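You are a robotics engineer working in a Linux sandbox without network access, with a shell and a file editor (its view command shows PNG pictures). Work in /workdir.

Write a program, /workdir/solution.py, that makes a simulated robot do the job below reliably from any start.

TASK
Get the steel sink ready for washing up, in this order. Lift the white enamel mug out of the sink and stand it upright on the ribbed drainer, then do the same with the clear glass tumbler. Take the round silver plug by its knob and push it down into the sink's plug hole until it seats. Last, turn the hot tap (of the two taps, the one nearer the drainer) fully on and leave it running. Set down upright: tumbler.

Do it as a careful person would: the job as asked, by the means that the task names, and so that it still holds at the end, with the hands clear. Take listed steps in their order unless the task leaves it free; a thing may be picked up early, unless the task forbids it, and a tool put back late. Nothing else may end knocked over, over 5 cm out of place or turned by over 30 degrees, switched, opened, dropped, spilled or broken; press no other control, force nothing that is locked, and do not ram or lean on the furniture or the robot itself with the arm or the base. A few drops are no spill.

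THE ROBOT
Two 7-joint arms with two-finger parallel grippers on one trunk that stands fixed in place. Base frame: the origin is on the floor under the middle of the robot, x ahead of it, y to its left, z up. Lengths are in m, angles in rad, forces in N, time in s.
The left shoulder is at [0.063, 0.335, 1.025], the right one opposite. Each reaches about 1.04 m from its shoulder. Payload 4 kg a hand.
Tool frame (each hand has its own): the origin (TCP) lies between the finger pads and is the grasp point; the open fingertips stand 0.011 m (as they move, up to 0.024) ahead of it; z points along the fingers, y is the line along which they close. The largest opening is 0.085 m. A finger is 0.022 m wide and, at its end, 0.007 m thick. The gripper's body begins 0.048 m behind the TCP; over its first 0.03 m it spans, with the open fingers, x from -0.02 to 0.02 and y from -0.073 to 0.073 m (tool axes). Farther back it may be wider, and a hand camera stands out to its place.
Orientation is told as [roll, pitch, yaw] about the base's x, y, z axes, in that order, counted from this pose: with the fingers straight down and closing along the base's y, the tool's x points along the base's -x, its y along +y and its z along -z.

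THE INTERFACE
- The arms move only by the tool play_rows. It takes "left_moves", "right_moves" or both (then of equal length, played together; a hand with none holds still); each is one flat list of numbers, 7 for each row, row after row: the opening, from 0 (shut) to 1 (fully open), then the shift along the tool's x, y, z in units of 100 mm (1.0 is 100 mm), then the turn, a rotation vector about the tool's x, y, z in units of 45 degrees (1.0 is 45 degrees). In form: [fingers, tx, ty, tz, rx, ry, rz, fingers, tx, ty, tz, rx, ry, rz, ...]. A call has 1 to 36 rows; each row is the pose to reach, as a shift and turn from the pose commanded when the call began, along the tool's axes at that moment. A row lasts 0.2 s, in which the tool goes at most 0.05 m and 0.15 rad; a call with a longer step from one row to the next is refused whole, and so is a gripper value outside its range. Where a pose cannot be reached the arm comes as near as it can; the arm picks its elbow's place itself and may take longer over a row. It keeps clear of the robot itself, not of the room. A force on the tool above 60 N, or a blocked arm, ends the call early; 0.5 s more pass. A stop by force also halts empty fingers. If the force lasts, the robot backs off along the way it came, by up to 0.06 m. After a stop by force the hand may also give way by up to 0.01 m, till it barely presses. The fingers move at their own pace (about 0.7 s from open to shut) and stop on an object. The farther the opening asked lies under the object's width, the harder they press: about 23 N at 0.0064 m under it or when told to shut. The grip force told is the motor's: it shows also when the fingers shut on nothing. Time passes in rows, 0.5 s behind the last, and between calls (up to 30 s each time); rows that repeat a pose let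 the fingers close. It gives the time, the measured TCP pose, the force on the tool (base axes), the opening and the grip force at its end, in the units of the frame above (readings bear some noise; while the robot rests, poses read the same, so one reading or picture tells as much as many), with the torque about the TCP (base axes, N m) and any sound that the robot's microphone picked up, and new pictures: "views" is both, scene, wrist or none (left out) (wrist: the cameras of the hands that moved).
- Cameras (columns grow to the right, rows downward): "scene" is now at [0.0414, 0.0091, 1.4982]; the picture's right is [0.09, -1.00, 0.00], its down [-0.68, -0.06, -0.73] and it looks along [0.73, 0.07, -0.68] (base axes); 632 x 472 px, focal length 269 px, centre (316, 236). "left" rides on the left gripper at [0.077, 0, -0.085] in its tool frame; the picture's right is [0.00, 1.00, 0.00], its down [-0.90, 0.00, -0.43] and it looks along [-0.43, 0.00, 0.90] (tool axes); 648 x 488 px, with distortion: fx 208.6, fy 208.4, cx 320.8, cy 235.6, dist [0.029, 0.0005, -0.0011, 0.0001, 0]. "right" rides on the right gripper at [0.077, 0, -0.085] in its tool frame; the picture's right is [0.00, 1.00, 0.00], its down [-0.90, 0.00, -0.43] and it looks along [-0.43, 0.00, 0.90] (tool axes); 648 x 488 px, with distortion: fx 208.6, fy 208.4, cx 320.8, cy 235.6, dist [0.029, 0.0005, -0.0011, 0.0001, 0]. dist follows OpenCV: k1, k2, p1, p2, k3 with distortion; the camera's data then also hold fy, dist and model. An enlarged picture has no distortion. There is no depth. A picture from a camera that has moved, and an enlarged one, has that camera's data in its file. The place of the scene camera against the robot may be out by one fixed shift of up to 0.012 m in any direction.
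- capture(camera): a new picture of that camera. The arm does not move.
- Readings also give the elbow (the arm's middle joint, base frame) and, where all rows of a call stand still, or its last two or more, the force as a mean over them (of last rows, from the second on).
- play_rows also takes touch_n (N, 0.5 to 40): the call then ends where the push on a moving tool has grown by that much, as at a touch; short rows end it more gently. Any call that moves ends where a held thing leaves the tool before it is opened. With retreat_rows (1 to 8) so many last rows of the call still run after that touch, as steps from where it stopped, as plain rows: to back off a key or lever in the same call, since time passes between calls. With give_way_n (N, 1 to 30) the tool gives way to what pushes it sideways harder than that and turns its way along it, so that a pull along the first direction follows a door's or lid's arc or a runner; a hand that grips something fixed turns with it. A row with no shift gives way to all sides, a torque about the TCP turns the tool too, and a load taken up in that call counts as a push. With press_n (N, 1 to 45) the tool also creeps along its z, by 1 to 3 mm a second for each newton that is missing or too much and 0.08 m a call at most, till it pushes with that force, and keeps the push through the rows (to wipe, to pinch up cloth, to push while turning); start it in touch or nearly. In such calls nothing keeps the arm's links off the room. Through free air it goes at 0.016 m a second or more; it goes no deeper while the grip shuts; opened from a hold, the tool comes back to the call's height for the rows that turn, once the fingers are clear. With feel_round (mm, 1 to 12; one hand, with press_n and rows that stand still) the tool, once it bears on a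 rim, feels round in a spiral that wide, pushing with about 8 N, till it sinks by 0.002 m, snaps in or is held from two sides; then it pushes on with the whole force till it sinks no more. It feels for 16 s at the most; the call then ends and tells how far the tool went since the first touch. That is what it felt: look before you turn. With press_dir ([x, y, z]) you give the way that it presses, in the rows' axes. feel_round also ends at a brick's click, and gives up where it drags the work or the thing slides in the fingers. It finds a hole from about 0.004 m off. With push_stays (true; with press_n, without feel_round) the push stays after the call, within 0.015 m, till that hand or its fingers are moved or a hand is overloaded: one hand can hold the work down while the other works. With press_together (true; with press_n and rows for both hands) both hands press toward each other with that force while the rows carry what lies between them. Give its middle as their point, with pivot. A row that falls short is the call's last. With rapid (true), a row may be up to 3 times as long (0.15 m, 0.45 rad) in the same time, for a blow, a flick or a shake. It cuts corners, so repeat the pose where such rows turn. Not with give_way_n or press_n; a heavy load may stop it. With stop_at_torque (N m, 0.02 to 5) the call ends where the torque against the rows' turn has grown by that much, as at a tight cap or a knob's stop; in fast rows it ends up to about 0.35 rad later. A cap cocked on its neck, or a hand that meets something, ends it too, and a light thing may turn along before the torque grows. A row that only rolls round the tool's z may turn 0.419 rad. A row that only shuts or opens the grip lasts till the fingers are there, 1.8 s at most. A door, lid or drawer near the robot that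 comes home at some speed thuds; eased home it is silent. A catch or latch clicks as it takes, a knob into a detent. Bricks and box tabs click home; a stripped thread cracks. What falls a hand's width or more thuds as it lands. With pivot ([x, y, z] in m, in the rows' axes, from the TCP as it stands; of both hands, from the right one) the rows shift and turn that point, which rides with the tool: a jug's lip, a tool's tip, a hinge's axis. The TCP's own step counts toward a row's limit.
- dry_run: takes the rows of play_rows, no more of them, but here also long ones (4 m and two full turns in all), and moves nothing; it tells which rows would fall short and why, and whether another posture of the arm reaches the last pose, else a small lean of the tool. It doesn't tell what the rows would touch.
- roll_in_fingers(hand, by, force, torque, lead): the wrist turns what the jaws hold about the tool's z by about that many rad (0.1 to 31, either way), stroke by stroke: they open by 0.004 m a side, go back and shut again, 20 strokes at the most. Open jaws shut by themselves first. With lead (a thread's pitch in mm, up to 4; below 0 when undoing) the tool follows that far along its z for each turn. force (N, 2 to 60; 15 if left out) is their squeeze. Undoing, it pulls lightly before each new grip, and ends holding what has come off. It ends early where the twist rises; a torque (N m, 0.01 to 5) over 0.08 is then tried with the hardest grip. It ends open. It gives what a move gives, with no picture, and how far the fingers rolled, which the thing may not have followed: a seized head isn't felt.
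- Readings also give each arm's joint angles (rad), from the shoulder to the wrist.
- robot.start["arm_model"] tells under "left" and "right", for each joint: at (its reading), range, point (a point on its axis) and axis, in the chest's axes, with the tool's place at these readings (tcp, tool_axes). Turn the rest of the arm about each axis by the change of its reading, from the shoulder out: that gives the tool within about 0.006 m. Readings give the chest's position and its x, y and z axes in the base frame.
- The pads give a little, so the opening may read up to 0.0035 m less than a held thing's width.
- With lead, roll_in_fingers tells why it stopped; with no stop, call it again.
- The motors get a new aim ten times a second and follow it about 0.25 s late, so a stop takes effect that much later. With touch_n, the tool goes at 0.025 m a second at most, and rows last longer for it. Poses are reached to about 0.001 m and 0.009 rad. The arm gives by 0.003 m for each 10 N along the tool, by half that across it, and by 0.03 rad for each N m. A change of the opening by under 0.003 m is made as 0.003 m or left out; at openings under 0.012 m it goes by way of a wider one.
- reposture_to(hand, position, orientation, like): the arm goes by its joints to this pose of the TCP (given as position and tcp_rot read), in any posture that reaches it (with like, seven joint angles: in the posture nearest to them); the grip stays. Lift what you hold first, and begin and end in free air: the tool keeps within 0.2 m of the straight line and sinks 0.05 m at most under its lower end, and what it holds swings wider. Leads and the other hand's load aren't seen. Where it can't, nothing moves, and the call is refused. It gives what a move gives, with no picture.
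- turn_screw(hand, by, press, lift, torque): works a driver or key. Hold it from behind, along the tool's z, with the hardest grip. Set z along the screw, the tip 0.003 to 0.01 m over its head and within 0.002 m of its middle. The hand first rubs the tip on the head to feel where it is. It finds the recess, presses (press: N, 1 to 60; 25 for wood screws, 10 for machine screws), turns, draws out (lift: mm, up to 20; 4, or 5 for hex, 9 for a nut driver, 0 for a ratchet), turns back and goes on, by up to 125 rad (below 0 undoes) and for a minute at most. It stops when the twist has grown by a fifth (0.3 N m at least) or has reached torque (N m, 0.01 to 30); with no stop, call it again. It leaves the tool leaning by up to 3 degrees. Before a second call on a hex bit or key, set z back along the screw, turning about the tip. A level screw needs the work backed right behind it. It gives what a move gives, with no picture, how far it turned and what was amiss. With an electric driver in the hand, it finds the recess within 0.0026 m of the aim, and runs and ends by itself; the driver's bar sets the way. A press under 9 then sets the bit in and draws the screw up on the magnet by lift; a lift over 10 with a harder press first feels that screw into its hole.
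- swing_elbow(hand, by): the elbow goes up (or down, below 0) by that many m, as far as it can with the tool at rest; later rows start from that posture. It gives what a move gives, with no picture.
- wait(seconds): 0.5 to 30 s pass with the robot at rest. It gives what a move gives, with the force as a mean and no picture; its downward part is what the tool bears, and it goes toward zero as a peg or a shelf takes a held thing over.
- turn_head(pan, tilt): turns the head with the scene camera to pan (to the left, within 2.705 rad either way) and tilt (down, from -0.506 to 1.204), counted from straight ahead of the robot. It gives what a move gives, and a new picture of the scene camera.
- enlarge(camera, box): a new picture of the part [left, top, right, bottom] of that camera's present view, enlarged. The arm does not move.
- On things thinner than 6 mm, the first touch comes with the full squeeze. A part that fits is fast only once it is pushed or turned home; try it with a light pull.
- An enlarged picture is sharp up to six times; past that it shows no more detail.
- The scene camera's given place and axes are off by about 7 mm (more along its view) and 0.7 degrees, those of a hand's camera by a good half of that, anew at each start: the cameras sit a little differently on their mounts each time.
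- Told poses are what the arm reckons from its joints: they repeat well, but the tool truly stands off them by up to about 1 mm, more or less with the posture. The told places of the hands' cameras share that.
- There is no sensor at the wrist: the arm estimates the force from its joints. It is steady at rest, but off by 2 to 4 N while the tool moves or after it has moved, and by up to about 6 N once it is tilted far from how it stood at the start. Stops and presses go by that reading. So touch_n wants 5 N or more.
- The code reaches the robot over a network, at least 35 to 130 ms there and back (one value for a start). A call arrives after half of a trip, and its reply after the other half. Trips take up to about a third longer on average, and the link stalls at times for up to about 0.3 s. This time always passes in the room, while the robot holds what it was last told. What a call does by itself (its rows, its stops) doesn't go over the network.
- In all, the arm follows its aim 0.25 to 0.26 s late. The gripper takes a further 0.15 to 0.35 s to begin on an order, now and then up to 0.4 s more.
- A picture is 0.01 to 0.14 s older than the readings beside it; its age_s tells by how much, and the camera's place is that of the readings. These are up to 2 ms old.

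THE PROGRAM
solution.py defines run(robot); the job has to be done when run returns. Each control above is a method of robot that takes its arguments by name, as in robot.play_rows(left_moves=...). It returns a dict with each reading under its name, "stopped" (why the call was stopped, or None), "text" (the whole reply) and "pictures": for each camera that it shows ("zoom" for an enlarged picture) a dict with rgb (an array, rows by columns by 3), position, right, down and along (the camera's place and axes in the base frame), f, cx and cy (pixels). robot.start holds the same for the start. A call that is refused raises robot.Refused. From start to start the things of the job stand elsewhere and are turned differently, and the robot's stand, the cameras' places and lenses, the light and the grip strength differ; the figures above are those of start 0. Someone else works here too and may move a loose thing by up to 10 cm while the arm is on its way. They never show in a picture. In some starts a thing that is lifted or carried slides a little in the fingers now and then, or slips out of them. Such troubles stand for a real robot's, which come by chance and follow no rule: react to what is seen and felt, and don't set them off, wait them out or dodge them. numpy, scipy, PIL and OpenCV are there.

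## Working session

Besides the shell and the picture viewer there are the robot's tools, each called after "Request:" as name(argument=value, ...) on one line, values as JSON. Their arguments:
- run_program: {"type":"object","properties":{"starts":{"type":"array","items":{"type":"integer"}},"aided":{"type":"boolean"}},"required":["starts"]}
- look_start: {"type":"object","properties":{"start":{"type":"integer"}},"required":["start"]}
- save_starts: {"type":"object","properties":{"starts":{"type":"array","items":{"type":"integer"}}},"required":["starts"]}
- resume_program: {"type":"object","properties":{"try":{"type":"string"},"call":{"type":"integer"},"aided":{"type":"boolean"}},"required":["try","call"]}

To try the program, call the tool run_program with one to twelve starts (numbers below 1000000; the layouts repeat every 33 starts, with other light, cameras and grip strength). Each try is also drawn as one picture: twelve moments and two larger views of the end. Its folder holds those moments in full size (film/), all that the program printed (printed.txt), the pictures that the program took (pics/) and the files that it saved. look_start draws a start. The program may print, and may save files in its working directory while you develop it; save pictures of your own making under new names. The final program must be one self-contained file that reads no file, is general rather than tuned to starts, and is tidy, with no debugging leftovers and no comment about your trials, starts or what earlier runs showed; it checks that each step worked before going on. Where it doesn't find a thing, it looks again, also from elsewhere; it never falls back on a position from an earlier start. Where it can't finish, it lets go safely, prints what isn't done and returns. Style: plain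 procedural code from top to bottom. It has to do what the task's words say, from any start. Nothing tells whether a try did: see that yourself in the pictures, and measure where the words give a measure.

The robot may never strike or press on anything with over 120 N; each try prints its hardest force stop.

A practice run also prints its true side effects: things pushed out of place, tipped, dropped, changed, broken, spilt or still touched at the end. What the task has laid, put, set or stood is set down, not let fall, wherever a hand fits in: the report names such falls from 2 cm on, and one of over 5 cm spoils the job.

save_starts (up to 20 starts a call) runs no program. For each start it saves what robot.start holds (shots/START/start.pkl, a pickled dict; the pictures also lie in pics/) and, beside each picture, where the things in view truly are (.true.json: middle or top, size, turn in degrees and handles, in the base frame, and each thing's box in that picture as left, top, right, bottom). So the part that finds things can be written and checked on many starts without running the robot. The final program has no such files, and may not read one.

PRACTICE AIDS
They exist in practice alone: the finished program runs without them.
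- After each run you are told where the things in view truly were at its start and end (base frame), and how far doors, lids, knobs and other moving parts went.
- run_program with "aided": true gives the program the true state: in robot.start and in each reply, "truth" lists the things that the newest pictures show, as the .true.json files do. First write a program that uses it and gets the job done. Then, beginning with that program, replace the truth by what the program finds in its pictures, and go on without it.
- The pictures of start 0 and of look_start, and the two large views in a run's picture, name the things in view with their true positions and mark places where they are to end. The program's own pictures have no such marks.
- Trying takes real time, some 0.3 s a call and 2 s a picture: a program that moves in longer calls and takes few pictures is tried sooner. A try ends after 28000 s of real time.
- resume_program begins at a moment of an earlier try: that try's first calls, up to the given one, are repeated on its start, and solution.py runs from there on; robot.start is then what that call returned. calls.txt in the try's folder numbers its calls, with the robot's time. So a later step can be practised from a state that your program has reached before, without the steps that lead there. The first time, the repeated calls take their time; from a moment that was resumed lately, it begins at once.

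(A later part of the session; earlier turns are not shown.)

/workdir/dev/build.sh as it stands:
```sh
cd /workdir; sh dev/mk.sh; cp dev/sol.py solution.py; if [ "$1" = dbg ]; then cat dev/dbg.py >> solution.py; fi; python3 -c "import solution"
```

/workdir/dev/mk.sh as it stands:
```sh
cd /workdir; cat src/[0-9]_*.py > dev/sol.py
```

```bash
cd /workdir && cat dev/exp2.py; for r in 9 6 3; do echo == $r; cat runs/020_start$r/printed.txt | head; grep -E "plan_carry|feel_toward .* 12 |Done|Try|Could" runs/020_start$r/log.txt | cut -c1-260; done
```

```text
_real_look=look_round
def shove(job,name,xy):
    goal=from_sink(job.sink,[*xy,BOWL_Z])
    find(job,name)
    near=goal+0.07*(from_sink(job.sink,[-.03,0,BOWL_Z])-goal)/level_distance(goal,from_sink(job.sink,[-.03,0,BOWL_Z]))
    carry(job,name,plan_carry(job,name,job.things[name].foot,near[None],np.zeros(1),.7)); find(job,name)
    f=job.things[name].foot; job.things[name].foot=goal
    plan=plan_carry(job,name,goal,goal[None],np.zeros(1),1.05); job.things[name].foot=f
    plan.take=shifted(plan.take,f-goal); pinch(job,name,plan)
    feel_toward(job, shifted(present_pose(job), goal-f + [0, 0, 0.002]), 12, 0.005); let_go(job)
def look_round(job):
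    _real_look(job)
    k=int(round(job.things['plug'].foot[0]*100))
    a,b={61:((-.21,-.232),(.16,.03)),58:((.16,-.22),(.155,.2)),72:((.162,-.1),(-.205,.225))}[k]
    for n,xy in (('tumbler',a),('mug',b)):
        try: shove(job,n,xy)
        except Exception as e: print('Try shove',n,repr(e)); back_off(job)
    print('Try: set up',job.readings['clock']); return _real_look(job)
== 9
Try: set up 166.6
  73 plan_carry tumbler [ 0.7833 -0.2814  0.617 ] [[ 0.5583 -0.4077  0.617 ]] [0.] 0.7 -> {cost=0.09231 hand=right held=[0.    0.037 0.072] take=[ 0.7513 -0.2629  0.689   1.0472  0.      0.    ] put=[ 0.5583 -0.3707  0.689  -0.      0.      0.    ] spot=[ 0.55
  100 plan_carry tumbler [ 0.5152 -0.4629  0.617 ] [[ 0.5152 -0.4629  0.617 ]] [0.] 1.05 -> {cost=0.9554 hand=right held=[0.    0.037 0.072] take=[ 0.5216 -0.4265  0.689  -0.1745  0.      0.    ] put=[ 0.5278 -0.4281  0.689  -0.3491  0.      0.    ] spot=[ 0.5
  112 feel_toward [ 0.5226 -0.4282  0.6933 -0.1796  0.003  -0.011 ] 12 0.005 -> False at [ 0.5228 -0.4257  0.6917 -0.1746  0.003  -0.005 ] F [-0.2  3.2  5. ] w 0.0056 el 1.2831
  122 plan_carry mug [ 0.857 -0.132  0.617] [[ 0.8169 -0.2128  0.617 ]] [0.] 0.7 -> {cost=0.5967 hand=right held=[-0.0261  0.041   0.054 ] take=[ 0.843  -0.0935  0.677   0.3491  0.45    0.    ] put=[ 0.8028 -0.1743  0.677   0.3491  0.45    0.    ] spot=[ 0.816
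  149 plan_carry mug [ 0.886  -0.2021  0.617 ] [[ 0.886  -0.2021  0.617 ]] [0.] 1.05 -> {cost=0.7335 hand=right held=[-0.0301  0.041   0.0519] take=[ 0.8597 -0.1707  0.677   0.6981  0.525   0.    ] put=[ 0.8597 -0.1707  0.677   0.6981  0.525   0.    ] spot=[ 0
  162 feel_toward [ 0.8615 -0.1714  0.6808  0.7016  0.524  -0.01  ] 12 0.005 -> True at [ 0.8368 -0.1722  0.6786  0.6946  0.518  -0.01  ] F [-2.   0.2  2.6] w 0.0096 el 1.1199
Try: set up 166.6
Done: find the sink
  213 plan_carry mug [ 0.8585 -0.1997  0.617 ] arr(44, 3) arr(44,) 0.6 -> {cost=1.014 hand=right held=[-0.0339 -0.041   0.0495] take=[ 0.8585 -0.2407  0.677  -0.      0.6     0.    ] put=[0.7313 0.1399 0.955  0.3491 0.6    0.    ] spot=[0.7173 0.1784 0.895 ]} 
Done: stand the mug on the drainer
  269 plan_carry tumbler [ 0.5185 -0.4629  0.617 ] arr(30, 3) arr(30,) 0.6 -> {cost=1.555 hand=right held=[-0.0407  0.037   0.0594] take=[ 0.555  -0.4565  0.689  -1.3963  0.6     0.    ] put=[0.5335 0.2073 0.967  0.6981 0.6    0.    ] spot=[0.5573 0.179  0.895
  269 plan_carry tumbler [ 0.5185 -0.4629  0.617 ] arr(9, 3) arr(9,) 0.6 -> {cost=0.565 hand=right held=[0.    0.037 0.072] take=[ 0.525  -0.4265  0.689  -0.1745  0.      0.    ] put=[ 0.5964 -0.0442  0.689   0.      0.      0.    ] spot=[ 0.5964 -0.0812  0.61
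  301 plan_carry tumbler [ 0.5975 -0.0771  0.617 ] arr(30, 3) arr(30,) 0.6 -> {cost=0.1702 hand=left held=[ 0.    -0.037  0.072] take=[ 0.5737 -0.1055  0.689  -0.6981  0.      0.    ] put=[ 0.6546  0.4702  0.967  -0.6981  0.      0.    ] spot=[0.6784 0.4986 0.
Done: stand the tumbler on the drainer
  363 plan_carry plug [0.6081 0.3179 0.895 ] [[ 0.7307 -0.2282  0.617 ]] [0.] 0.3 -> None 
  363 plan_carry plug [0.6081 0.3179 0.895 ] arr(10, 3) arr(10,) 1.05 -> {cost=0.09639 hand=left held=[-0.     0.     0.035] take=[ 0.6081  0.3179  0.93   -0.      0.      0.    ] put=[ 0.5964 -0.0812  0.652  -0.6981  0.      0.    ] spot=[ 0.5964 -0.0812  0.6
  396 plan_carry plug [ 0.5968 -0.0811  0.617 ] [[ 0.7307 -0.2282  0.617 ]] [0.] 0.3 -> {cost=0.07145 hand=right held=[-0.     0.     0.035] take=[ 0.5968 -0.0811  0.652   0.5236  0.      0.    ] put=[ 0.7307 -0.2282  0.652   0.3491  0.      0.    ] spot=[ 0.7
Done: seat the plug
Done: turn the hot tap fully on
== 6
Try: set up 176.3
  82 plan_carry tumbler [ 0.8028 -0.4367  0.617 ] [[ 0.8462 -0.4472  0.617 ]] [0.] 0.7 -> {cost=0.4973 hand=right held=[-0.0264 -0.037   0.067 ] take=[ 0.7964 -0.4732  0.689  -0.1745  0.375   0.    ] put=[ 0.8225 -0.4755  0.689  -0.6981  0.375   0.    ] spot=[
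  107 plan_carry tumbler [ 0.8922 -0.5     0.617 ] [[ 0.8922 -0.5     0.617 ]] [0.] 1.05 -> {cost=1.088 hand=right held=[-0.0612  0.037   0.0565] take=[ 0.8922 -0.463   0.7003 -0.      0.825   0.    ] put=[ 0.8922 -0.463   0.7003 -0.      0.825   0.    ] spot=
  119 feel_toward [ 0.8938 -0.4636  0.7058  0.0126  0.82   -0.016 ] 12 0.005 -> False at [ 0.8906 -0.4624  0.7037  0.0056  0.805  -0.014 ] F [-4.1  3.2  9.1] w 0.0115 el 1.137
  130 plan_carry mug [ 0.884  -0.1537  0.617 ] [[ 0.8382 -0.1316  0.617 ]] [0.] 0.7 -> {cost=0.7962 hand=right held=[-0.0339 -0.041   0.0495] take=[ 0.8635 -0.1892  0.677  -0.5236  0.6     0.    ] put=[ 0.8382 -0.1726  0.677   0.      0.6     0.    ] spot=[ 0.
  159 plan_carry mug [ 0.8856 -0.08    0.617 ] [[ 0.8856 -0.08    0.617 ]] [0.] 1.05 -> {cost=0.9305 hand=right held=[-0.046  -0.041   0.0494] take=[ 0.8856 -0.121   0.6845 -0.      0.75    0.    ] put=[ 0.8856 -0.121   0.6845 -0.      0.75    0.    ] spot=[ 0
  171 feel_toward [ 0.8875 -0.1204  0.6913 -0.0156  0.749   0.017 ] 12 0.005 -> False at [ 0.8855 -0.1248  0.6898 -0.0106  0.737   0.007 ] F [-6.4 -3.2 10.8] w 0.0123 el 1.0871
Try: set up 176.3
Done: find the sink
  226 plan_carry mug [ 0.8866 -0.0903  0.617 ] arr(47, 3) arr(47,) 0.6 -> {cost=1.034 hand=right held=[-0.0339 -0.041   0.0495] take=[ 0.8726 -0.1289  0.677  -0.3491  0.6     0.    ] put=[0.7336 0.1308 0.955  0.3491 0.6    0.    ] spot=[0.7196 0.1693 0.895 ]} 
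Done: stand the mug on the drainer
  264 plan_carry tumbler [ 0.8939 -0.4943  0.617 ] arr(23, 3) arr(23,) 0.6 -> {cost=1.303 hand=right held=[-0.0361  0.037   0.0623] take=[ 0.8813 -0.4596  0.689   0.3491  0.525   0.    ] put=[0.536  0.157  0.967  0.6981 0.525  0.    ] spot=[0.5597 0.1287 0.895
  264 plan_carry tumbler [ 0.8939 -0.4943  0.617 ] arr(10, 3) arr(10,) 0.6 -> {cost=1.356 hand=right held=[-0.0361  0.037   0.0623] take=[ 0.8813 -0.4596  0.689   0.3491  0.525   0.    ] put=[0.516  0.137  0.967  0.6981 0.525  0.    ] spot=[0.5398 0.1086 0.895
Done: stand the tumbler on the drainer
  312 plan_carry plug [0.5806 0.3276 0.895 ] [[ 0.7292 -0.2775  0.617 ]] [0.] 0.3 -> None 
  312 plan_carry plug [0.5806 0.3276 0.895 ] arr(8, 3) [0.0624 0.0567 0.0624 0.0664 0.0636 0.0565 0.0609 0.0674] 1.05 -> {cost=0.1792 hand=left held=[-0.0019  0.      0.0352] take=[ 0.5799  0.3276  0.9302 -0.      0.075   0.    ] put=[ 0.6002 -0.1307  0.6522 -
  345 plan_carry plug [ 0.6    -0.1293  0.617 ] [[ 0.7292 -0.2775  0.617 ]] [0.] 0.3 -> {cost=0.06664 hand=right held=[-0.     0.     0.035] take=[ 0.6    -0.1293  0.652   0.3491  0.      0.    ] put=[ 0.7292 -0.2775  0.652  -0.      0.      0.    ] spot=[ 0.7
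Done: seat the plug
Done: turn the hot tap fully on
== 3
Try shove tumbler RuntimeError('the tumbler is no longer where it was')
Try: set up 136.1
  75 plan_carry tumbler [ 0.8634 -0.3626  0.617 ] [[ 0.8298 -0.1945  0.617 ]] [0.] 0.7 -> {cost=0.8454 hand=right held=[-0.0407  0.037   0.0594] take=[ 0.8699 -0.3262  0.689  -0.1745  0.6     0.    ] put=[ 0.8298 -0.1575  0.689  -0.      0.6     0.    ] spot=[
Try shove tumbler RuntimeError('the tumbler is no longer where it was')
  89 plan_carry mug [ 0.8103 -0.0189  0.617 ] [[0.5662 0.0411 0.617 ]] [0.] 0.7 -> {cost=0.5146 hand=right held=[-0.022  -0.041   0.0558] take=[ 0.8175 -0.0593  0.677   0.1745  0.375   0.    ] put=[0.6017 0.0206 0.677  1.0472 0.375  0.    ] spot=[0.5662 0.0411
  118 plan_carry mug [0.5228 0.096  0.617 ] [[0.5228 0.096  0.617 ]] [0.] 1.05 -> {cost=0.4867 hand=right held=[ 0.    -0.041  0.06 ] take=[0.5369 0.0575 0.677  0.3491 0.     0.    ] put=[0.5369 0.0575 0.677  0.3491 0.     0.    ] spot=[0.5228 0.096  0.617 ]} 
  131 feel_toward [0.5374 0.0577 0.6791 0.3456 0.004  0.007 ] 12 0.005 -> True at [ 0.5568  0.0411  0.6791  0.3346  0.012  -0.007 ] F [ 0.3  0.3 -0.4] w 0.006 el 1.1989
Try: set up 136.1
Done: find the sink
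  186 plan_carry mug [0.5456 0.0761 0.617 ] arr(36, 3) arr(36,) 0.6 -> {cost=0.09486 hand=left held=[ 0.    -0.041  0.06 ] take=[ 0.5456  0.0351  0.677  -0.      0.      0.    ] put=[0.6086 0.523  0.955  0.3491 0.     0.    ] spot=[0.5945 0.5615 0.895 ]} 
Done: stand the mug on the drainer
  240 plan_carry tumbler [ 0.8679 -0.2775  0.617 ] arr(16, 3) arr(16,) 0.6 -> {cost=0.8173 hand=right held=[-0.0361  0.037   0.0623] take=[ 0.8494 -0.2455  0.689   0.5236  0.525   0.    ] put=[0.5245 0.2998 0.967  1.0472 0.525  0.    ] spot=[0.5565 0.2813 0.89
Done: stand the tumbler on the drainer
  306 plan_carry plug [0.7197 0.3746 0.895 ] [[ 0.7304 -0.1275  0.617 ]] [0.] 0.3 -> {cost=0.6057 hand=left held=[-0.0077  0.      0.0349] take=[0.7167 0.3746 0.9306 0.     0.3    0.    ] put=[ 0.7282 -0.1256  0.6526 -0.6981  0.3     0.    ] spot=[ 0.7304 -0.1
Done: seat the plug
Done: turn the hot tap fully on
```

```bash
cd /workdir && sh dev/build.sh dbg && wc -l solution.py
```

```text
1108 solution.py
```

Request:
run_program(starts=[100,101,102,103,104,105,106,107,108,109,110,111])

```text
start 100: the program ran to its end; ended at 234 s after 113 calls; force stops 0; side effects: none; picture: runs/021_start100/film.png
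truly, at the start (base frame, m): enamel mug middle [0.843, -0.109, 0.657], turned -120.0 degrees; catering sink drainer top [0.725, 0.345, 0.895], turned -90.0 degrees; tumbler middle [0.671, -0.107, 0.663], turned 177.0 degrees; plug middle [0.536, 0.131, 0.908], turned 58.0 degrees; catering sink plug hole top [0.73, -0.228, 0.617], turned -90.0 degrees; hot tap head middle [0.99, -0.138, 1.073], turned to 0.0 degrees (shut 0.0, open 85.0)
truly, at the end (base frame, m): enamel mug middle [0.708, 0.17, 0.935], turned -101.0 degrees; catering sink drainer top [0.725, 0.345, 0.895], turned -90.0 degrees; tumbler middle [0.6, 0.343, 0.941], turned -169.0 degrees; plug middle [0.73, -0.228, 0.63], turned 38.0 degrees; catering sink plug hole top [0.73, -0.228, 0.617], turned -90.0 degrees; hot tap head middle [0.99, -0.138, 1.073], turned to 85.0 degrees (shut 0.0, open 85.0)
truly, parts that move: hot tap head turns from 0 (shut) to 85 (open) degrees: 0 at the start, 0 to 85 on the way, 85 at the end; cold tap head turns from 0 (shut) to 85 (open) degrees: 0 at the start, 0 to 0 on the way, 0 at the end

start 101: the program ran to its end; ended at 272 s after 135 calls; force stops 0; side effects: none; picture: runs/021_start101/film.png
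truly, at the start (base frame, m): enamel mug middle [0.81, 0.035, 0.657], turned 83.0 degrees; catering sink drainer top [0.725, 0.395, 0.895], turned -90.0 degrees; tumbler middle [0.543, -0.389, 0.663], turned 2.0 degrees; plug middle [0.567, 0.306, 0.908], turned -36.0 degrees; catering sink plug hole top [0.73, -0.178, 0.617], turned -90.0 degrees; hot tap head middle [0.99, -0.088, 1.073], turned to 0.0 degrees (shut 0.0, open 85.0)
truly, at the end (base frame, m): enamel mug middle [0.798, 0.399, 0.935], turned 90.0 degrees; catering sink drainer top [0.725, 0.395, 0.895], turned -90.0 degrees; tumbler middle [0.634, 0.515, 0.941], turned 101.0 degrees; plug middle [0.729, -0.177, 0.63], turned -65.0 degrees; catering sink plug hole top [0.73, -0.178, 0.617], turned -90.0 degrees; hot tap head middle [0.99, -0.088, 1.073], turned to 85.0 degrees (shut 0.0, open 85.0)
truly, parts that move: hot tap head turns from 0 (shut) to 85 (open) degrees: 0 at the start, 0 to 85 on the way, 85 at the end; cold tap head turns from 0 (shut) to 85 (open) degrees: 0 at the start, 0 to 0 on the way, 0 at the end

start 102: the program ran to its end; ended at 308 s after 142 calls; force stops 0; side effects: none; picture: runs/021_start102/film.png
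truly, at the start (base frame, m): enamel mug middle [0.797, -0.01, 0.657], turned 140.0 degrees; catering sink drainer top [0.725, 0.445, 0.895], turned -90.0 degrees; tumbler middle [0.862, -0.363, 0.663], turned 53.0 degrees; plug middle [0.72, 0.374, 0.908], turned -137.0 degrees; catering sink plug hole top [0.73, -0.128, 0.617], turned -90.0 degrees; hot tap head middle [0.99, -0.038, 1.073], turned to 0.0 degrees (shut 0.0, open 85.0)
truly, at the end (base frame, m): enamel mug middle [0.591, 0.555, 0.935], turned -172.0 degrees; catering sink drainer top [0.725, 0.445, 0.895], turned -90.0 degrees; tumbler middle [0.553, 0.286, 0.941], turned 100.0 degrees; plug middle [0.729, -0.127, 0.63], turned -178.0 degrees; catering sink plug hole top [0.73, -0.128, 0.617], turned -90.0 degrees; hot tap head middle [0.99, -0.038, 1.073], turned to 85.0 degrees (shut 0.0, open 85.0)
truly, parts that move: hot tap head turns from 0 (shut) to 85 (open) degrees: 0 at the start, 0 to 85 on the way, 85 at the end; cold tap head turns from 0 (shut) to 85 (open) degrees: 0 at the start, 0 to 0 on the way, 0 at the end
Trying again: the mug is no longer where it was.

start 103: the program ran to its end; ended at 281 s after 137 calls; force stops 0; side effects: none; picture: runs/021_start103/film.png
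truly, at the start (base frame, m): enamel mug middle [0.87, -0.121, 0.657], turned 60.0 degrees; catering sink drainer top [0.725, 0.345, 0.895], turned -90.0 degrees; tumbler middle [0.626, -0.316, 0.663], turned 40.0 degrees; plug middle [0.563, 0.216, 0.908], turned 137.0 degrees; catering sink plug hole top [0.73, -0.228, 0.617], turned -90.0 degrees; hot tap head middle [0.99, -0.138, 1.073], turned to 0.0 degrees (shut 0.0, open 85.0)
truly, at the end (base frame, m): enamel mug middle [0.759, 0.228, 0.935], turned 59.0 degrees; catering sink drainer top [0.725, 0.345, 0.895], turned -90.0 degrees; tumbler middle [0.836, 0.427, 0.941], turned 85.0 degrees; plug middle [0.731, -0.227, 0.63], turned 107.0 degrees; catering sink plug hole top [0.73, -0.228, 0.617], turned -90.0 degrees; hot tap head middle [0.99, -0.138, 1.073], turned to 85.0 degrees (shut 0.0, open 85.0)
truly, parts that move: hot tap head turns from 0 (shut) to 85 (open) degrees: 0 at the start, 0 to 85 on the way, 85 at the end; cold tap head turns from 0 (shut) to 85 (open) degrees: 0 at the start, 0 to 0 on the way, 0 at the end
Trying again: the mug is no longer where it was.

start 104: the program ran to its end; ended at 306 s after 140 calls; force stops 0; side effects: none; picture: runs/021_start104/film.png
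truly, at the start (base frame, m): enamel mug middle [0.595, -0.062, 0.657], turned -95.0 degrees; catering sink drainer top [0.725, 0.345, 0.895], turned -90.0 degrees; tumbler middle [0.8, -0.307, 0.663], turned 46.0 degrees; plug middle [0.524, 0.352, 0.908], turned -35.0 degrees; catering sink plug hole top [0.73, -0.228, 0.617], turned -90.0 degrees; hot tap head middle [0.99, -0.138, 1.073], turned to 0.0 degrees (shut 0.0, open 85.0)
truly, at the end (base frame, m): enamel mug middle [0.692, 0.463, 0.935], turned 16.0 degrees; catering sink drainer top [0.725, 0.345, 0.895], turned -90.0 degrees; tumbler middle [0.561, 0.175, 0.941], turned 85.0 degrees; plug middle [0.731, -0.227, 0.63], turned -85.0 degrees; catering sink plug hole top [0.73, -0.228, 0.617], turned -90.0 degrees; hot tap head middle [0.99, -0.138, 1.073], turned to 85.0 degrees (shut 0.0, open 85.0)
truly, parts that move: hot tap head turns from 0 (shut) to 85 (open) degrees: 0 at the start, 0 to 85 on the way, 85 at the end; cold tap head turns from 0 (shut) to 85 (open) degrees: 0 at the start, 0 to 0 on the way, 0 at the end

start 105: the program ran to its end; ended at 319 s after 163 calls; force stops 0; side effects: none; picture: runs/021_start105/film.png
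truly, at the start (base frame, m): enamel mug middle [0.872, -0.146, 0.657], turned 146.0 degrees; catering sink drainer top [0.725, 0.295, 0.895], turned -90.0 degrees; tumbler middle [0.801, -0.438, 0.663], turned 89.0 degrees; plug middle [0.58, 0.327, 0.908], turned 57.0 degrees; catering sink plug hole top [0.73, -0.278, 0.617], turned -90.0 degrees; hot tap head middle [0.99, -0.188, 1.073], turned to 0.0 degrees (shut 0.0, open 85.0)
truly, at the end (base frame, m): enamel mug middle [0.698, 0.159, 0.935], turned -165.0 degrees; catering sink drainer top [0.725, 0.295, 0.895], turned -90.0 degrees; tumbler middle [0.55, 0.137, 0.941], turned 138.0 degrees; plug middle [0.728, -0.277, 0.63], turned 8.0 degrees; catering sink plug hole top [0.73, -0.278, 0.617], turned -90.0 degrees; hot tap head middle [0.99, -0.188, 1.073], turned to 85.0 degrees (shut 0.0, open 85.0)
truly, parts that move: hot tap head turns from 0 (shut) to 85 (open) degrees: 0 at the start, 0 to 85 on the way, 85 at the end; cold tap head turns from 0 (shut) to 85 (open) degrees: 0 at the start, 0 to 0 on the way, 0 at the end
Trying again: stopped in row 11 (right hand): the held thing left the tool; the commanded pose is now the measured one.

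start 106: the program ran to its end; ended at 293 s after 142 calls; force stops 0; side effects: none; picture: runs/021_start106/film.png
truly, at the start (base frame, m): enamel mug middle [0.659, 0.002, 0.657], turned -96.0 degrees; catering sink drainer top [0.725, 0.445, 0.895], turned -90.0 degrees; tumbler middle [0.835, -0.172, 0.663], turned 1.0 degrees; plug middle [0.635, 0.264, 0.908], turned 146.0 degrees; catering sink plug hole top [0.73, -0.128, 0.617], turned -90.0 degrees; hot tap head middle [0.99, -0.038, 1.073], turned to 0.0 degrees (shut 0.0, open 85.0)
truly, at the end (base frame, m): enamel mug middle [0.607, 0.471, 0.935], turned -57.0 degrees; catering sink drainer top [0.725, 0.445, 0.895], turned -90.0 degrees; tumbler middle [0.761, 0.394, 0.941], turned 7.0 degrees; plug middle [0.729, -0.128, 0.63], turned 116.0 degrees; catering sink plug hole top [0.73, -0.128, 0.617], turned -90.0 degrees; hot tap head middle [0.99, -0.038, 1.073], turned to 85.0 degrees (shut 0.0, open 85.0)
truly, parts that move: hot tap head turns from 0 (shut) to 85 (open) degrees: 0 at the start, 0 to 85 on the way, 85 at the end; cold tap head turns from 0 (shut) to 85 (open) degrees: 0 at the start, 0 to 0 on the way, 0 at the end

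start 107: the program ran to its end; ended at 255 s after 129 calls; force stops 0; side effects: none; picture: runs/021_start107/film.png
truly, at the start (base frame, m): enamel mug middle [0.773, -0.062, 0.657], turned 47.0 degrees; catering sink drainer top [0.725, 0.445, 0.895], turned -90.0 degrees; tumbler middle [0.532, -0.336, 0.663], turned -114.0 degrees; plug middle [0.501, 0.411, 0.908], turned 132.0 degrees; catering sink plug hole top [0.73, -0.128, 0.617], turned -90.0 degrees; hot tap head middle [0.99, -0.038, 1.073], turned to 0.0 degrees (shut 0.0, open 85.0)
truly, at the end (base frame, m): enamel mug middle [0.806, 0.372, 0.935], turned 85.0 degrees; catering sink drainer top [0.725, 0.445, 0.895], turned -90.0 degrees; tumbler middle [0.686, 0.533, 0.941], turned 8.0 degrees; plug middle [0.732, -0.128, 0.63], turned 71.0 degrees; catering sink plug hole top [0.73, -0.128, 0.617], turned -90.0 degrees; hot tap head middle [0.99, -0.038, 1.073], turned to 85.0 degrees (shut 0.0, open 85.0)
truly, parts that move: hot tap head turns from 0 (shut) to 85 (open) degrees: 0 at the start, 0 to 85 on the way, 85 at the end; cold tap head turns from 0 (shut) to 85 (open) degrees: 0 at the start, 0 to 0 on the way, 0 at the end
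Trying again: the plug is no longer where it was.

start 108: the program ran to its end; ended at 292 s after 140 calls; force stops 0; side effects: none; picture: runs/021_start108/film.png
truly, at the start (base frame, m): enamel mug middle [0.872, -0.13, 0.657], turned 19.0 degrees; catering sink drainer top [0.725, 0.345, 0.895], turned -90.0 degrees; tumbler middle [0.783, -0.282, 0.663], turned -44.0 degrees; plug middle [0.607, 0.319, 0.908], turned 131.0 degrees; catering sink plug hole top [0.73, -0.228, 0.617], turned -90.0 degrees; hot tap head middle [0.99, -0.138, 1.073], turned to 0.0 degrees (shut 0.0, open 85.0)
truly, at the end (base frame, m): enamel mug middle [0.716, 0.191, 0.935], turned 41.0 degrees; catering sink drainer top [0.725, 0.345, 0.895], turned -90.0 degrees; tumbler middle [0.552, 0.177, 0.941], turned -6.0 degrees; plug middle [0.728, -0.227, 0.63], turned 81.0 degrees; catering sink plug hole top [0.73, -0.228, 0.617], turned -90.0 degrees; hot tap head middle [0.99, -0.138, 1.073], turned to 85.0 degrees (shut 0.0, open 85.0)
truly, parts that move: hot tap head turns from 0 (shut) to 85 (open) degrees: 0 at the start, 0 to 85 on the way, 85 at the end; cold tap head turns from 0 (shut) to 85 (open) degrees: 0 at the start, 0 to 0 on the way, 0 at the end

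start 109: the program ran to its end; ended at 281 s after 139 calls; force stops 0; side effects: none; picture: runs/021_start109/film.png
truly, at the start (base frame, m): enamel mug middle [0.603, -0.118, 0.657], turned 43.0 degrees; catering sink drainer top [0.725, 0.345, 0.895], turned -90.0 degrees; tumbler middle [0.74, -0.286, 0.663], turned 74.0 degrees; plug middle [0.542, 0.396, 0.908], turned 34.0 degrees; catering sink plug hole top [0.73, -0.228, 0.617], turned -90.0 degrees; hot tap head middle [0.99, -0.138, 1.073], turned to 0.0 degrees (shut 0.0, open 85.0)
truly, at the end (base frame, m): enamel mug middle [0.724, 0.312, 0.935], turned 43.0 degrees; catering sink drainer top [0.725, 0.345, 0.895], turned -90.0 degrees; tumbler middle [0.559, 0.18, 0.941], turned 94.0 degrees; plug middle [0.727, -0.228, 0.63], turned -24.0 degrees; catering sink plug hole top [0.73, -0.228, 0.617], turned -90.0 degrees; hot tap head middle [0.99, -0.138, 1.073], turned to 85.0 degrees (shut 0.0, open 85.0)
truly, parts that move: hot tap head turns from 0 (shut) to 85 (open) degrees: 0 at the start, 0 to 85 on the way, 85 at the end; cold tap head turns from 0 (shut) to 85 (open) degrees: 0 at the start, 0 to 0 on the way, 0 at the end

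start 110: the program ran to its end; ended at 242 s after 114 calls; force stops 0; side effects: none; picture: runs/021_start110/film.png
truly, at the start (base frame, m): enamel mug middle [0.839, -0.216, 0.657], turned -5.0 degrees; catering sink drainer top [0.725, 0.445, 0.895], turned -90.0 degrees; tumbler middle [0.523, -0.134, 0.663], turned 78.0 degrees; plug middle [0.705, 0.39, 0.908], turned -170.0 degrees; catering sink plug hole top [0.73, -0.128, 0.617], turned -90.0 degrees; hot tap head middle [0.99, -0.038, 1.073], turned to 0.0 degrees (shut 0.0, open 85.0)
truly, at the end (base frame, m): enamel mug middle [0.56, 0.293, 0.935], turned 45.0 degrees; catering sink drainer top [0.725, 0.445, 0.895], turned -90.0 degrees; tumbler middle [0.594, 0.562, 0.941], turned 138.0 degrees; plug middle [0.729, -0.128, 0.63], turned 149.0 degrees; catering sink plug hole top [0.73, -0.128, 0.617], turned -90.0 degrees; hot tap head middle [0.99, -0.038, 1.073], turned to 85.0 degrees (shut 0.0, open 85.0)
truly, parts that move: hot tap head turns from 0 (shut) to 85 (open) degrees: 0 at the start, 0 to 85 on the way, 85 at the end; cold tap head turns from 0 (shut) to 85 (open) degrees: 0 at the start, 0 to 0 on the way, 0 at the end

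start 111: the program ran to its end; ended at 213 s after 115 calls; force stops 0; side effects: none; picture: runs/021_start111/film.png
truly, at the start (base frame, m): enamel mug middle [0.686, 0.534, 0.657], turned -42.0 degrees; catering sink drainer top [0.339, 0.757, 0.895], turned -45.0 degrees; tumbler middle [0.595, 0.382, 0.663], turned -93.0 degrees; plug middle [0.266, 0.542, 0.908], turned -98.0 degrees; catering sink plug hole top [0.748, 0.356, 0.617], turned -45.0 degrees; hot tap head middle [0.868, 0.603, 1.073], turned to 0.0 degrees (shut 0.0, open 85.0)
truly, at the end (base frame, m): enamel mug middle [0.519, 0.75, 0.935], turned 26.0 degrees; catering sink drainer top [0.339, 0.757, 0.895], turned -45.0 degrees; tumbler middle [0.303, 0.773, 0.941], turned -43.0 degrees; plug middle [0.746, 0.356, 0.63], turned -143.0 degrees; catering sink plug hole top [0.748, 0.356, 0.617], turned -45.0 degrees; hot tap head middle [0.868, 0.603, 1.073], turned to 85.0 degrees (shut 0.0, open 85.0)
truly, parts that move: hot tap head turns from 0 (shut) to 85 (open) degrees: 0 at the start, 0 to 85 on the way, 85 at the end; cold tap head turns from 0 (shut) to 85 (open) degrees: 0 at the start, 0 to 0 on the way, 0 at the end
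Trying again: stopped in row 6 (left hand): the held thing left the tool; the commanded pose is now the measured one.
```

```bash
cd /workdir; for r in 105 111; do echo == $r; grep -n -B12 -A8 "Trying again" runs/021_start$r/log.txt | cut -c1-230; done
```

```text
== 105
84-  232 set_fingers 0.085 -> None at [ 0.5544 -0.1309  0.809   0.0106 -0.002  -0.002 ] F [ 1.5 -0.4  1. ] w 0.0851 el 1.213
85-  232 locate pic#118 plug [ 0.5912 -0.1302  0.617 ] 0.03 -> (1.102, [ 0.5924 -0.1297  0.617 ]) 
86-  232 is_look_alike pic#118 plug [ 0.5924 -0.1297  0.617 ] -> False 
87-  232 inspect plug [ 0.5912 -0.1302  0.617 ] -> True {foot=[ 0.5924 -0.1297  0.617 ] handle=None}
88-  232 plan_carry plug [ 0.5924 -0.1297  0.617 ] [[ 0.7281 -0.2762  0.617 ]] [0.] 0.3 -> {cost=0.06691 hand=right held=[-0.     0.     0.035] take=[ 0.5924 -0.1297  0.652   0.3491  0.      0.    ] put=[ 0.7281 -0.2762  0.652   0
89-  250 locate pic#125 plug [ 0.5924 -0.1297  0.617 ] 0.02 -> (1.051, [ 0.59  -0.128  0.617]) 
90-  251 locate pic#127 plug [ 0.59  -0.128  0.617] 0.02 -> (1.04, [ 0.5905 -0.128   0.617 ]) 
91-  253 feel_toward [ 0.5905 -0.128   0.652   0.3491  0.      0.    ] 7 0.005 -> False at [ 0.5908 -0.1279  0.6519  0.3556  0.005  -0.002 ] F [ 1.4  1.2 -0.8] w 0.0437 el 1.21
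92-  255 set_fingers 0 -> None at [ 0.5906 -0.128   0.6518  0.3556  0.005  -0.003 ] F [ 1.7  1.1 -0.4] w 0.02 el 1.2099
93-    carry 130 257 [0.5904, -0.128, 0.6921] 0.02 44.6
94-  ! call 131 ['stopped in row 11 (right hand): the held thing left the tool; the commanded pose is now the measured one']
95-    carry 131 259 [0.7239, -0.2726, 0.6919] 0.0 36.3
96:Trying again: stopped in row 11 (right hand): the held thing left the tool; the commanded pose is now the measured one.
97-  261 set_fingers 0.044 -> None at [ 0.724  -0.2726  0.6918  0.3476 -0.005   0.002 ] F [ 2.  -0.2 -1. ] w 0.0439 el 1.1601
98-  264 set_fingers 0.085 -> None at [ 0.6464 -0.2736  0.8092  0.0086 -0.004   0.002 ] F [ 2.9 -0.2  0.1] w 0.0851 el 1.2861
99-  264 locate pic#135 plug [ 0.7237 -0.2726  0.617 ] 0.03 -> (1.017, [ 0.7043 -0.252   0.617 ]) 
100-  264 is_look_alike pic#135 plug [ 0.7043 -0.252   0.617 ] -> False 
101-  264 inspect plug [ 0.7237 -0.2726  0.617 ] -> True {foot=[ 0.7043 -0.252   0.617 ] handle=None}
102-  264 plan_carry plug [ 0.7043 -0.252   0.617 ] [[ 0.7281 -0.2762  0.617 ]] [0.] 0.3 -> {cost=0.01327 hand=right held=[-0.     0.     0.035] take=[ 0.7043 -0.252   0.652   0.1745  0.      0.    ] put=[ 0.7281 -0.2762  0.652   
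103-  266 locate pic#137 plug [ 0.7043 -0.252   0.617 ] 0.02 -> (1.06, [ 0.7048 -0.2525  0.617 ]) 
104-  267 locate pic#139 plug [ 0.7048 -0.2525  0.617 ] 0.02 -> (1.032, [ 0.7053 -0.2518  0.617 ]) 
== 111
60-Done: stand the tumbler on the drainer
61-  129 locate pic#71 plug hole [0.7454 0.3524 0.617 ] 0.04 -> (0.9862, [0.7464 0.357  0.617 ]) 
62-  135 locate pic#74 plug [0.2648 0.5433 0.895 ] 0.03 -> (0.8144, [0.2653 0.5433 0.895 ]) 
63-  135 is_look_alike pic#74 plug [0.2653 0.5433 0.895 ] -> False 
64-  135 inspect plug [0.2648 0.5433 0.895 ] -> True {foot=[0.2653 0.5433 0.895 ] handle=None}
65-  135 plan_carry plug [0.2653 0.5433 0.895 ] [[0.7464 0.357  0.617 ]] [0.] 0.3 -> {cost=0.03247 hand=left held=[-0.     0.     0.035] take=[0.2653 0.5433 0.93   0.8727 0.     0.    ] put=[ 0.7464  0.357   0.652  -0.      0.    
66-  137 locate pic#76 plug [0.2653 0.5433 0.895 ] 0.02 -> (0.8997, [0.266  0.5438 0.895 ]) 
67-  138 locate pic#78 plug [0.266  0.5438 0.895 ] 0.02 -> (0.8666, [0.266  0.5438 0.895 ]) 
68-  140 feel_toward [0.266  0.5438 0.93   0.8727 0.     0.    ] 7 0.005 -> False at [ 0.2662  0.5441  0.9304  0.8726 -0.     -0.005 ] F [ 0.5 -0.7  0.5] w 0.0444 el 1.4421
69-  142 set_fingers 0 -> None at [ 0.2662  0.5439  0.9306  0.8726 -0.     -0.005 ] F [ 0.6 -0.6  0.5] w 0.02 el 1.4421
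70-  ! call 81 ['stopped in row 6 (left hand): the held thing left the tool; the commanded pose is now the measured one']
71-    carry 81 144 [0.266, 0.5439, 0.9628] 0.0 30.8
72:Trying again: stopped in row 6 (left hand): the held thing left the tool; the commanded pose is now the measured one.
73-  145 set_fingers 0.044 -> None at [ 0.266   0.5442  0.963   0.8716  0.     -0.005 ] F [-0.5 -1.7 -0.9] w 0.0444 el 1.444
74-  148 feel_toward [ 0.266   0.5442  1.023   0.8716  0.     -0.005 ] 20 0.005 -> False at [ 0.266   0.5438  1.0226  0.8716  0.     -0.005 ] F [ 0.6 -2.1 -0.2] w 0.0444 el 1.446
75-  152 set_fingers 0.085 -> None at [ 0.2115  0.489   1.087   0.7926 -0.     -0.002 ] F [ 0.7 -1.3 -1.4] w 0.0853 el 1.4329
76-  152 locate pic#86 plug [0.2662 0.5438 0.895 ] 0.03 -> (0.8013, [0.265  0.5433 0.895 ]) 
77-  152 is_look_alike pic#86 plug [0.265  0.5433 0.895 ] -> False 
78-  152 inspect plug [0.2662 0.5438 0.895 ] -> True {foot=[0.265  0.5433 0.895 ] handle=None}
79-  152 plan_carry plug [0.265  0.5433 0.895 ] [[0.7464 0.357  0.617 ]] [0.] 0.3 -> {cost=0.03241 hand=left held=[-0.     0.     0.035] take=[0.265  0.5433 0.93   0.8727 0.     0.    ] put=[ 0.7464  0.357   0.652  -0.      0.    
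80-  154 locate pic#88 plug [0.265  0.5433 0.895 ] 0.02 -> (0.9015, [0.2657 0.5438 0.895 ]) 
```

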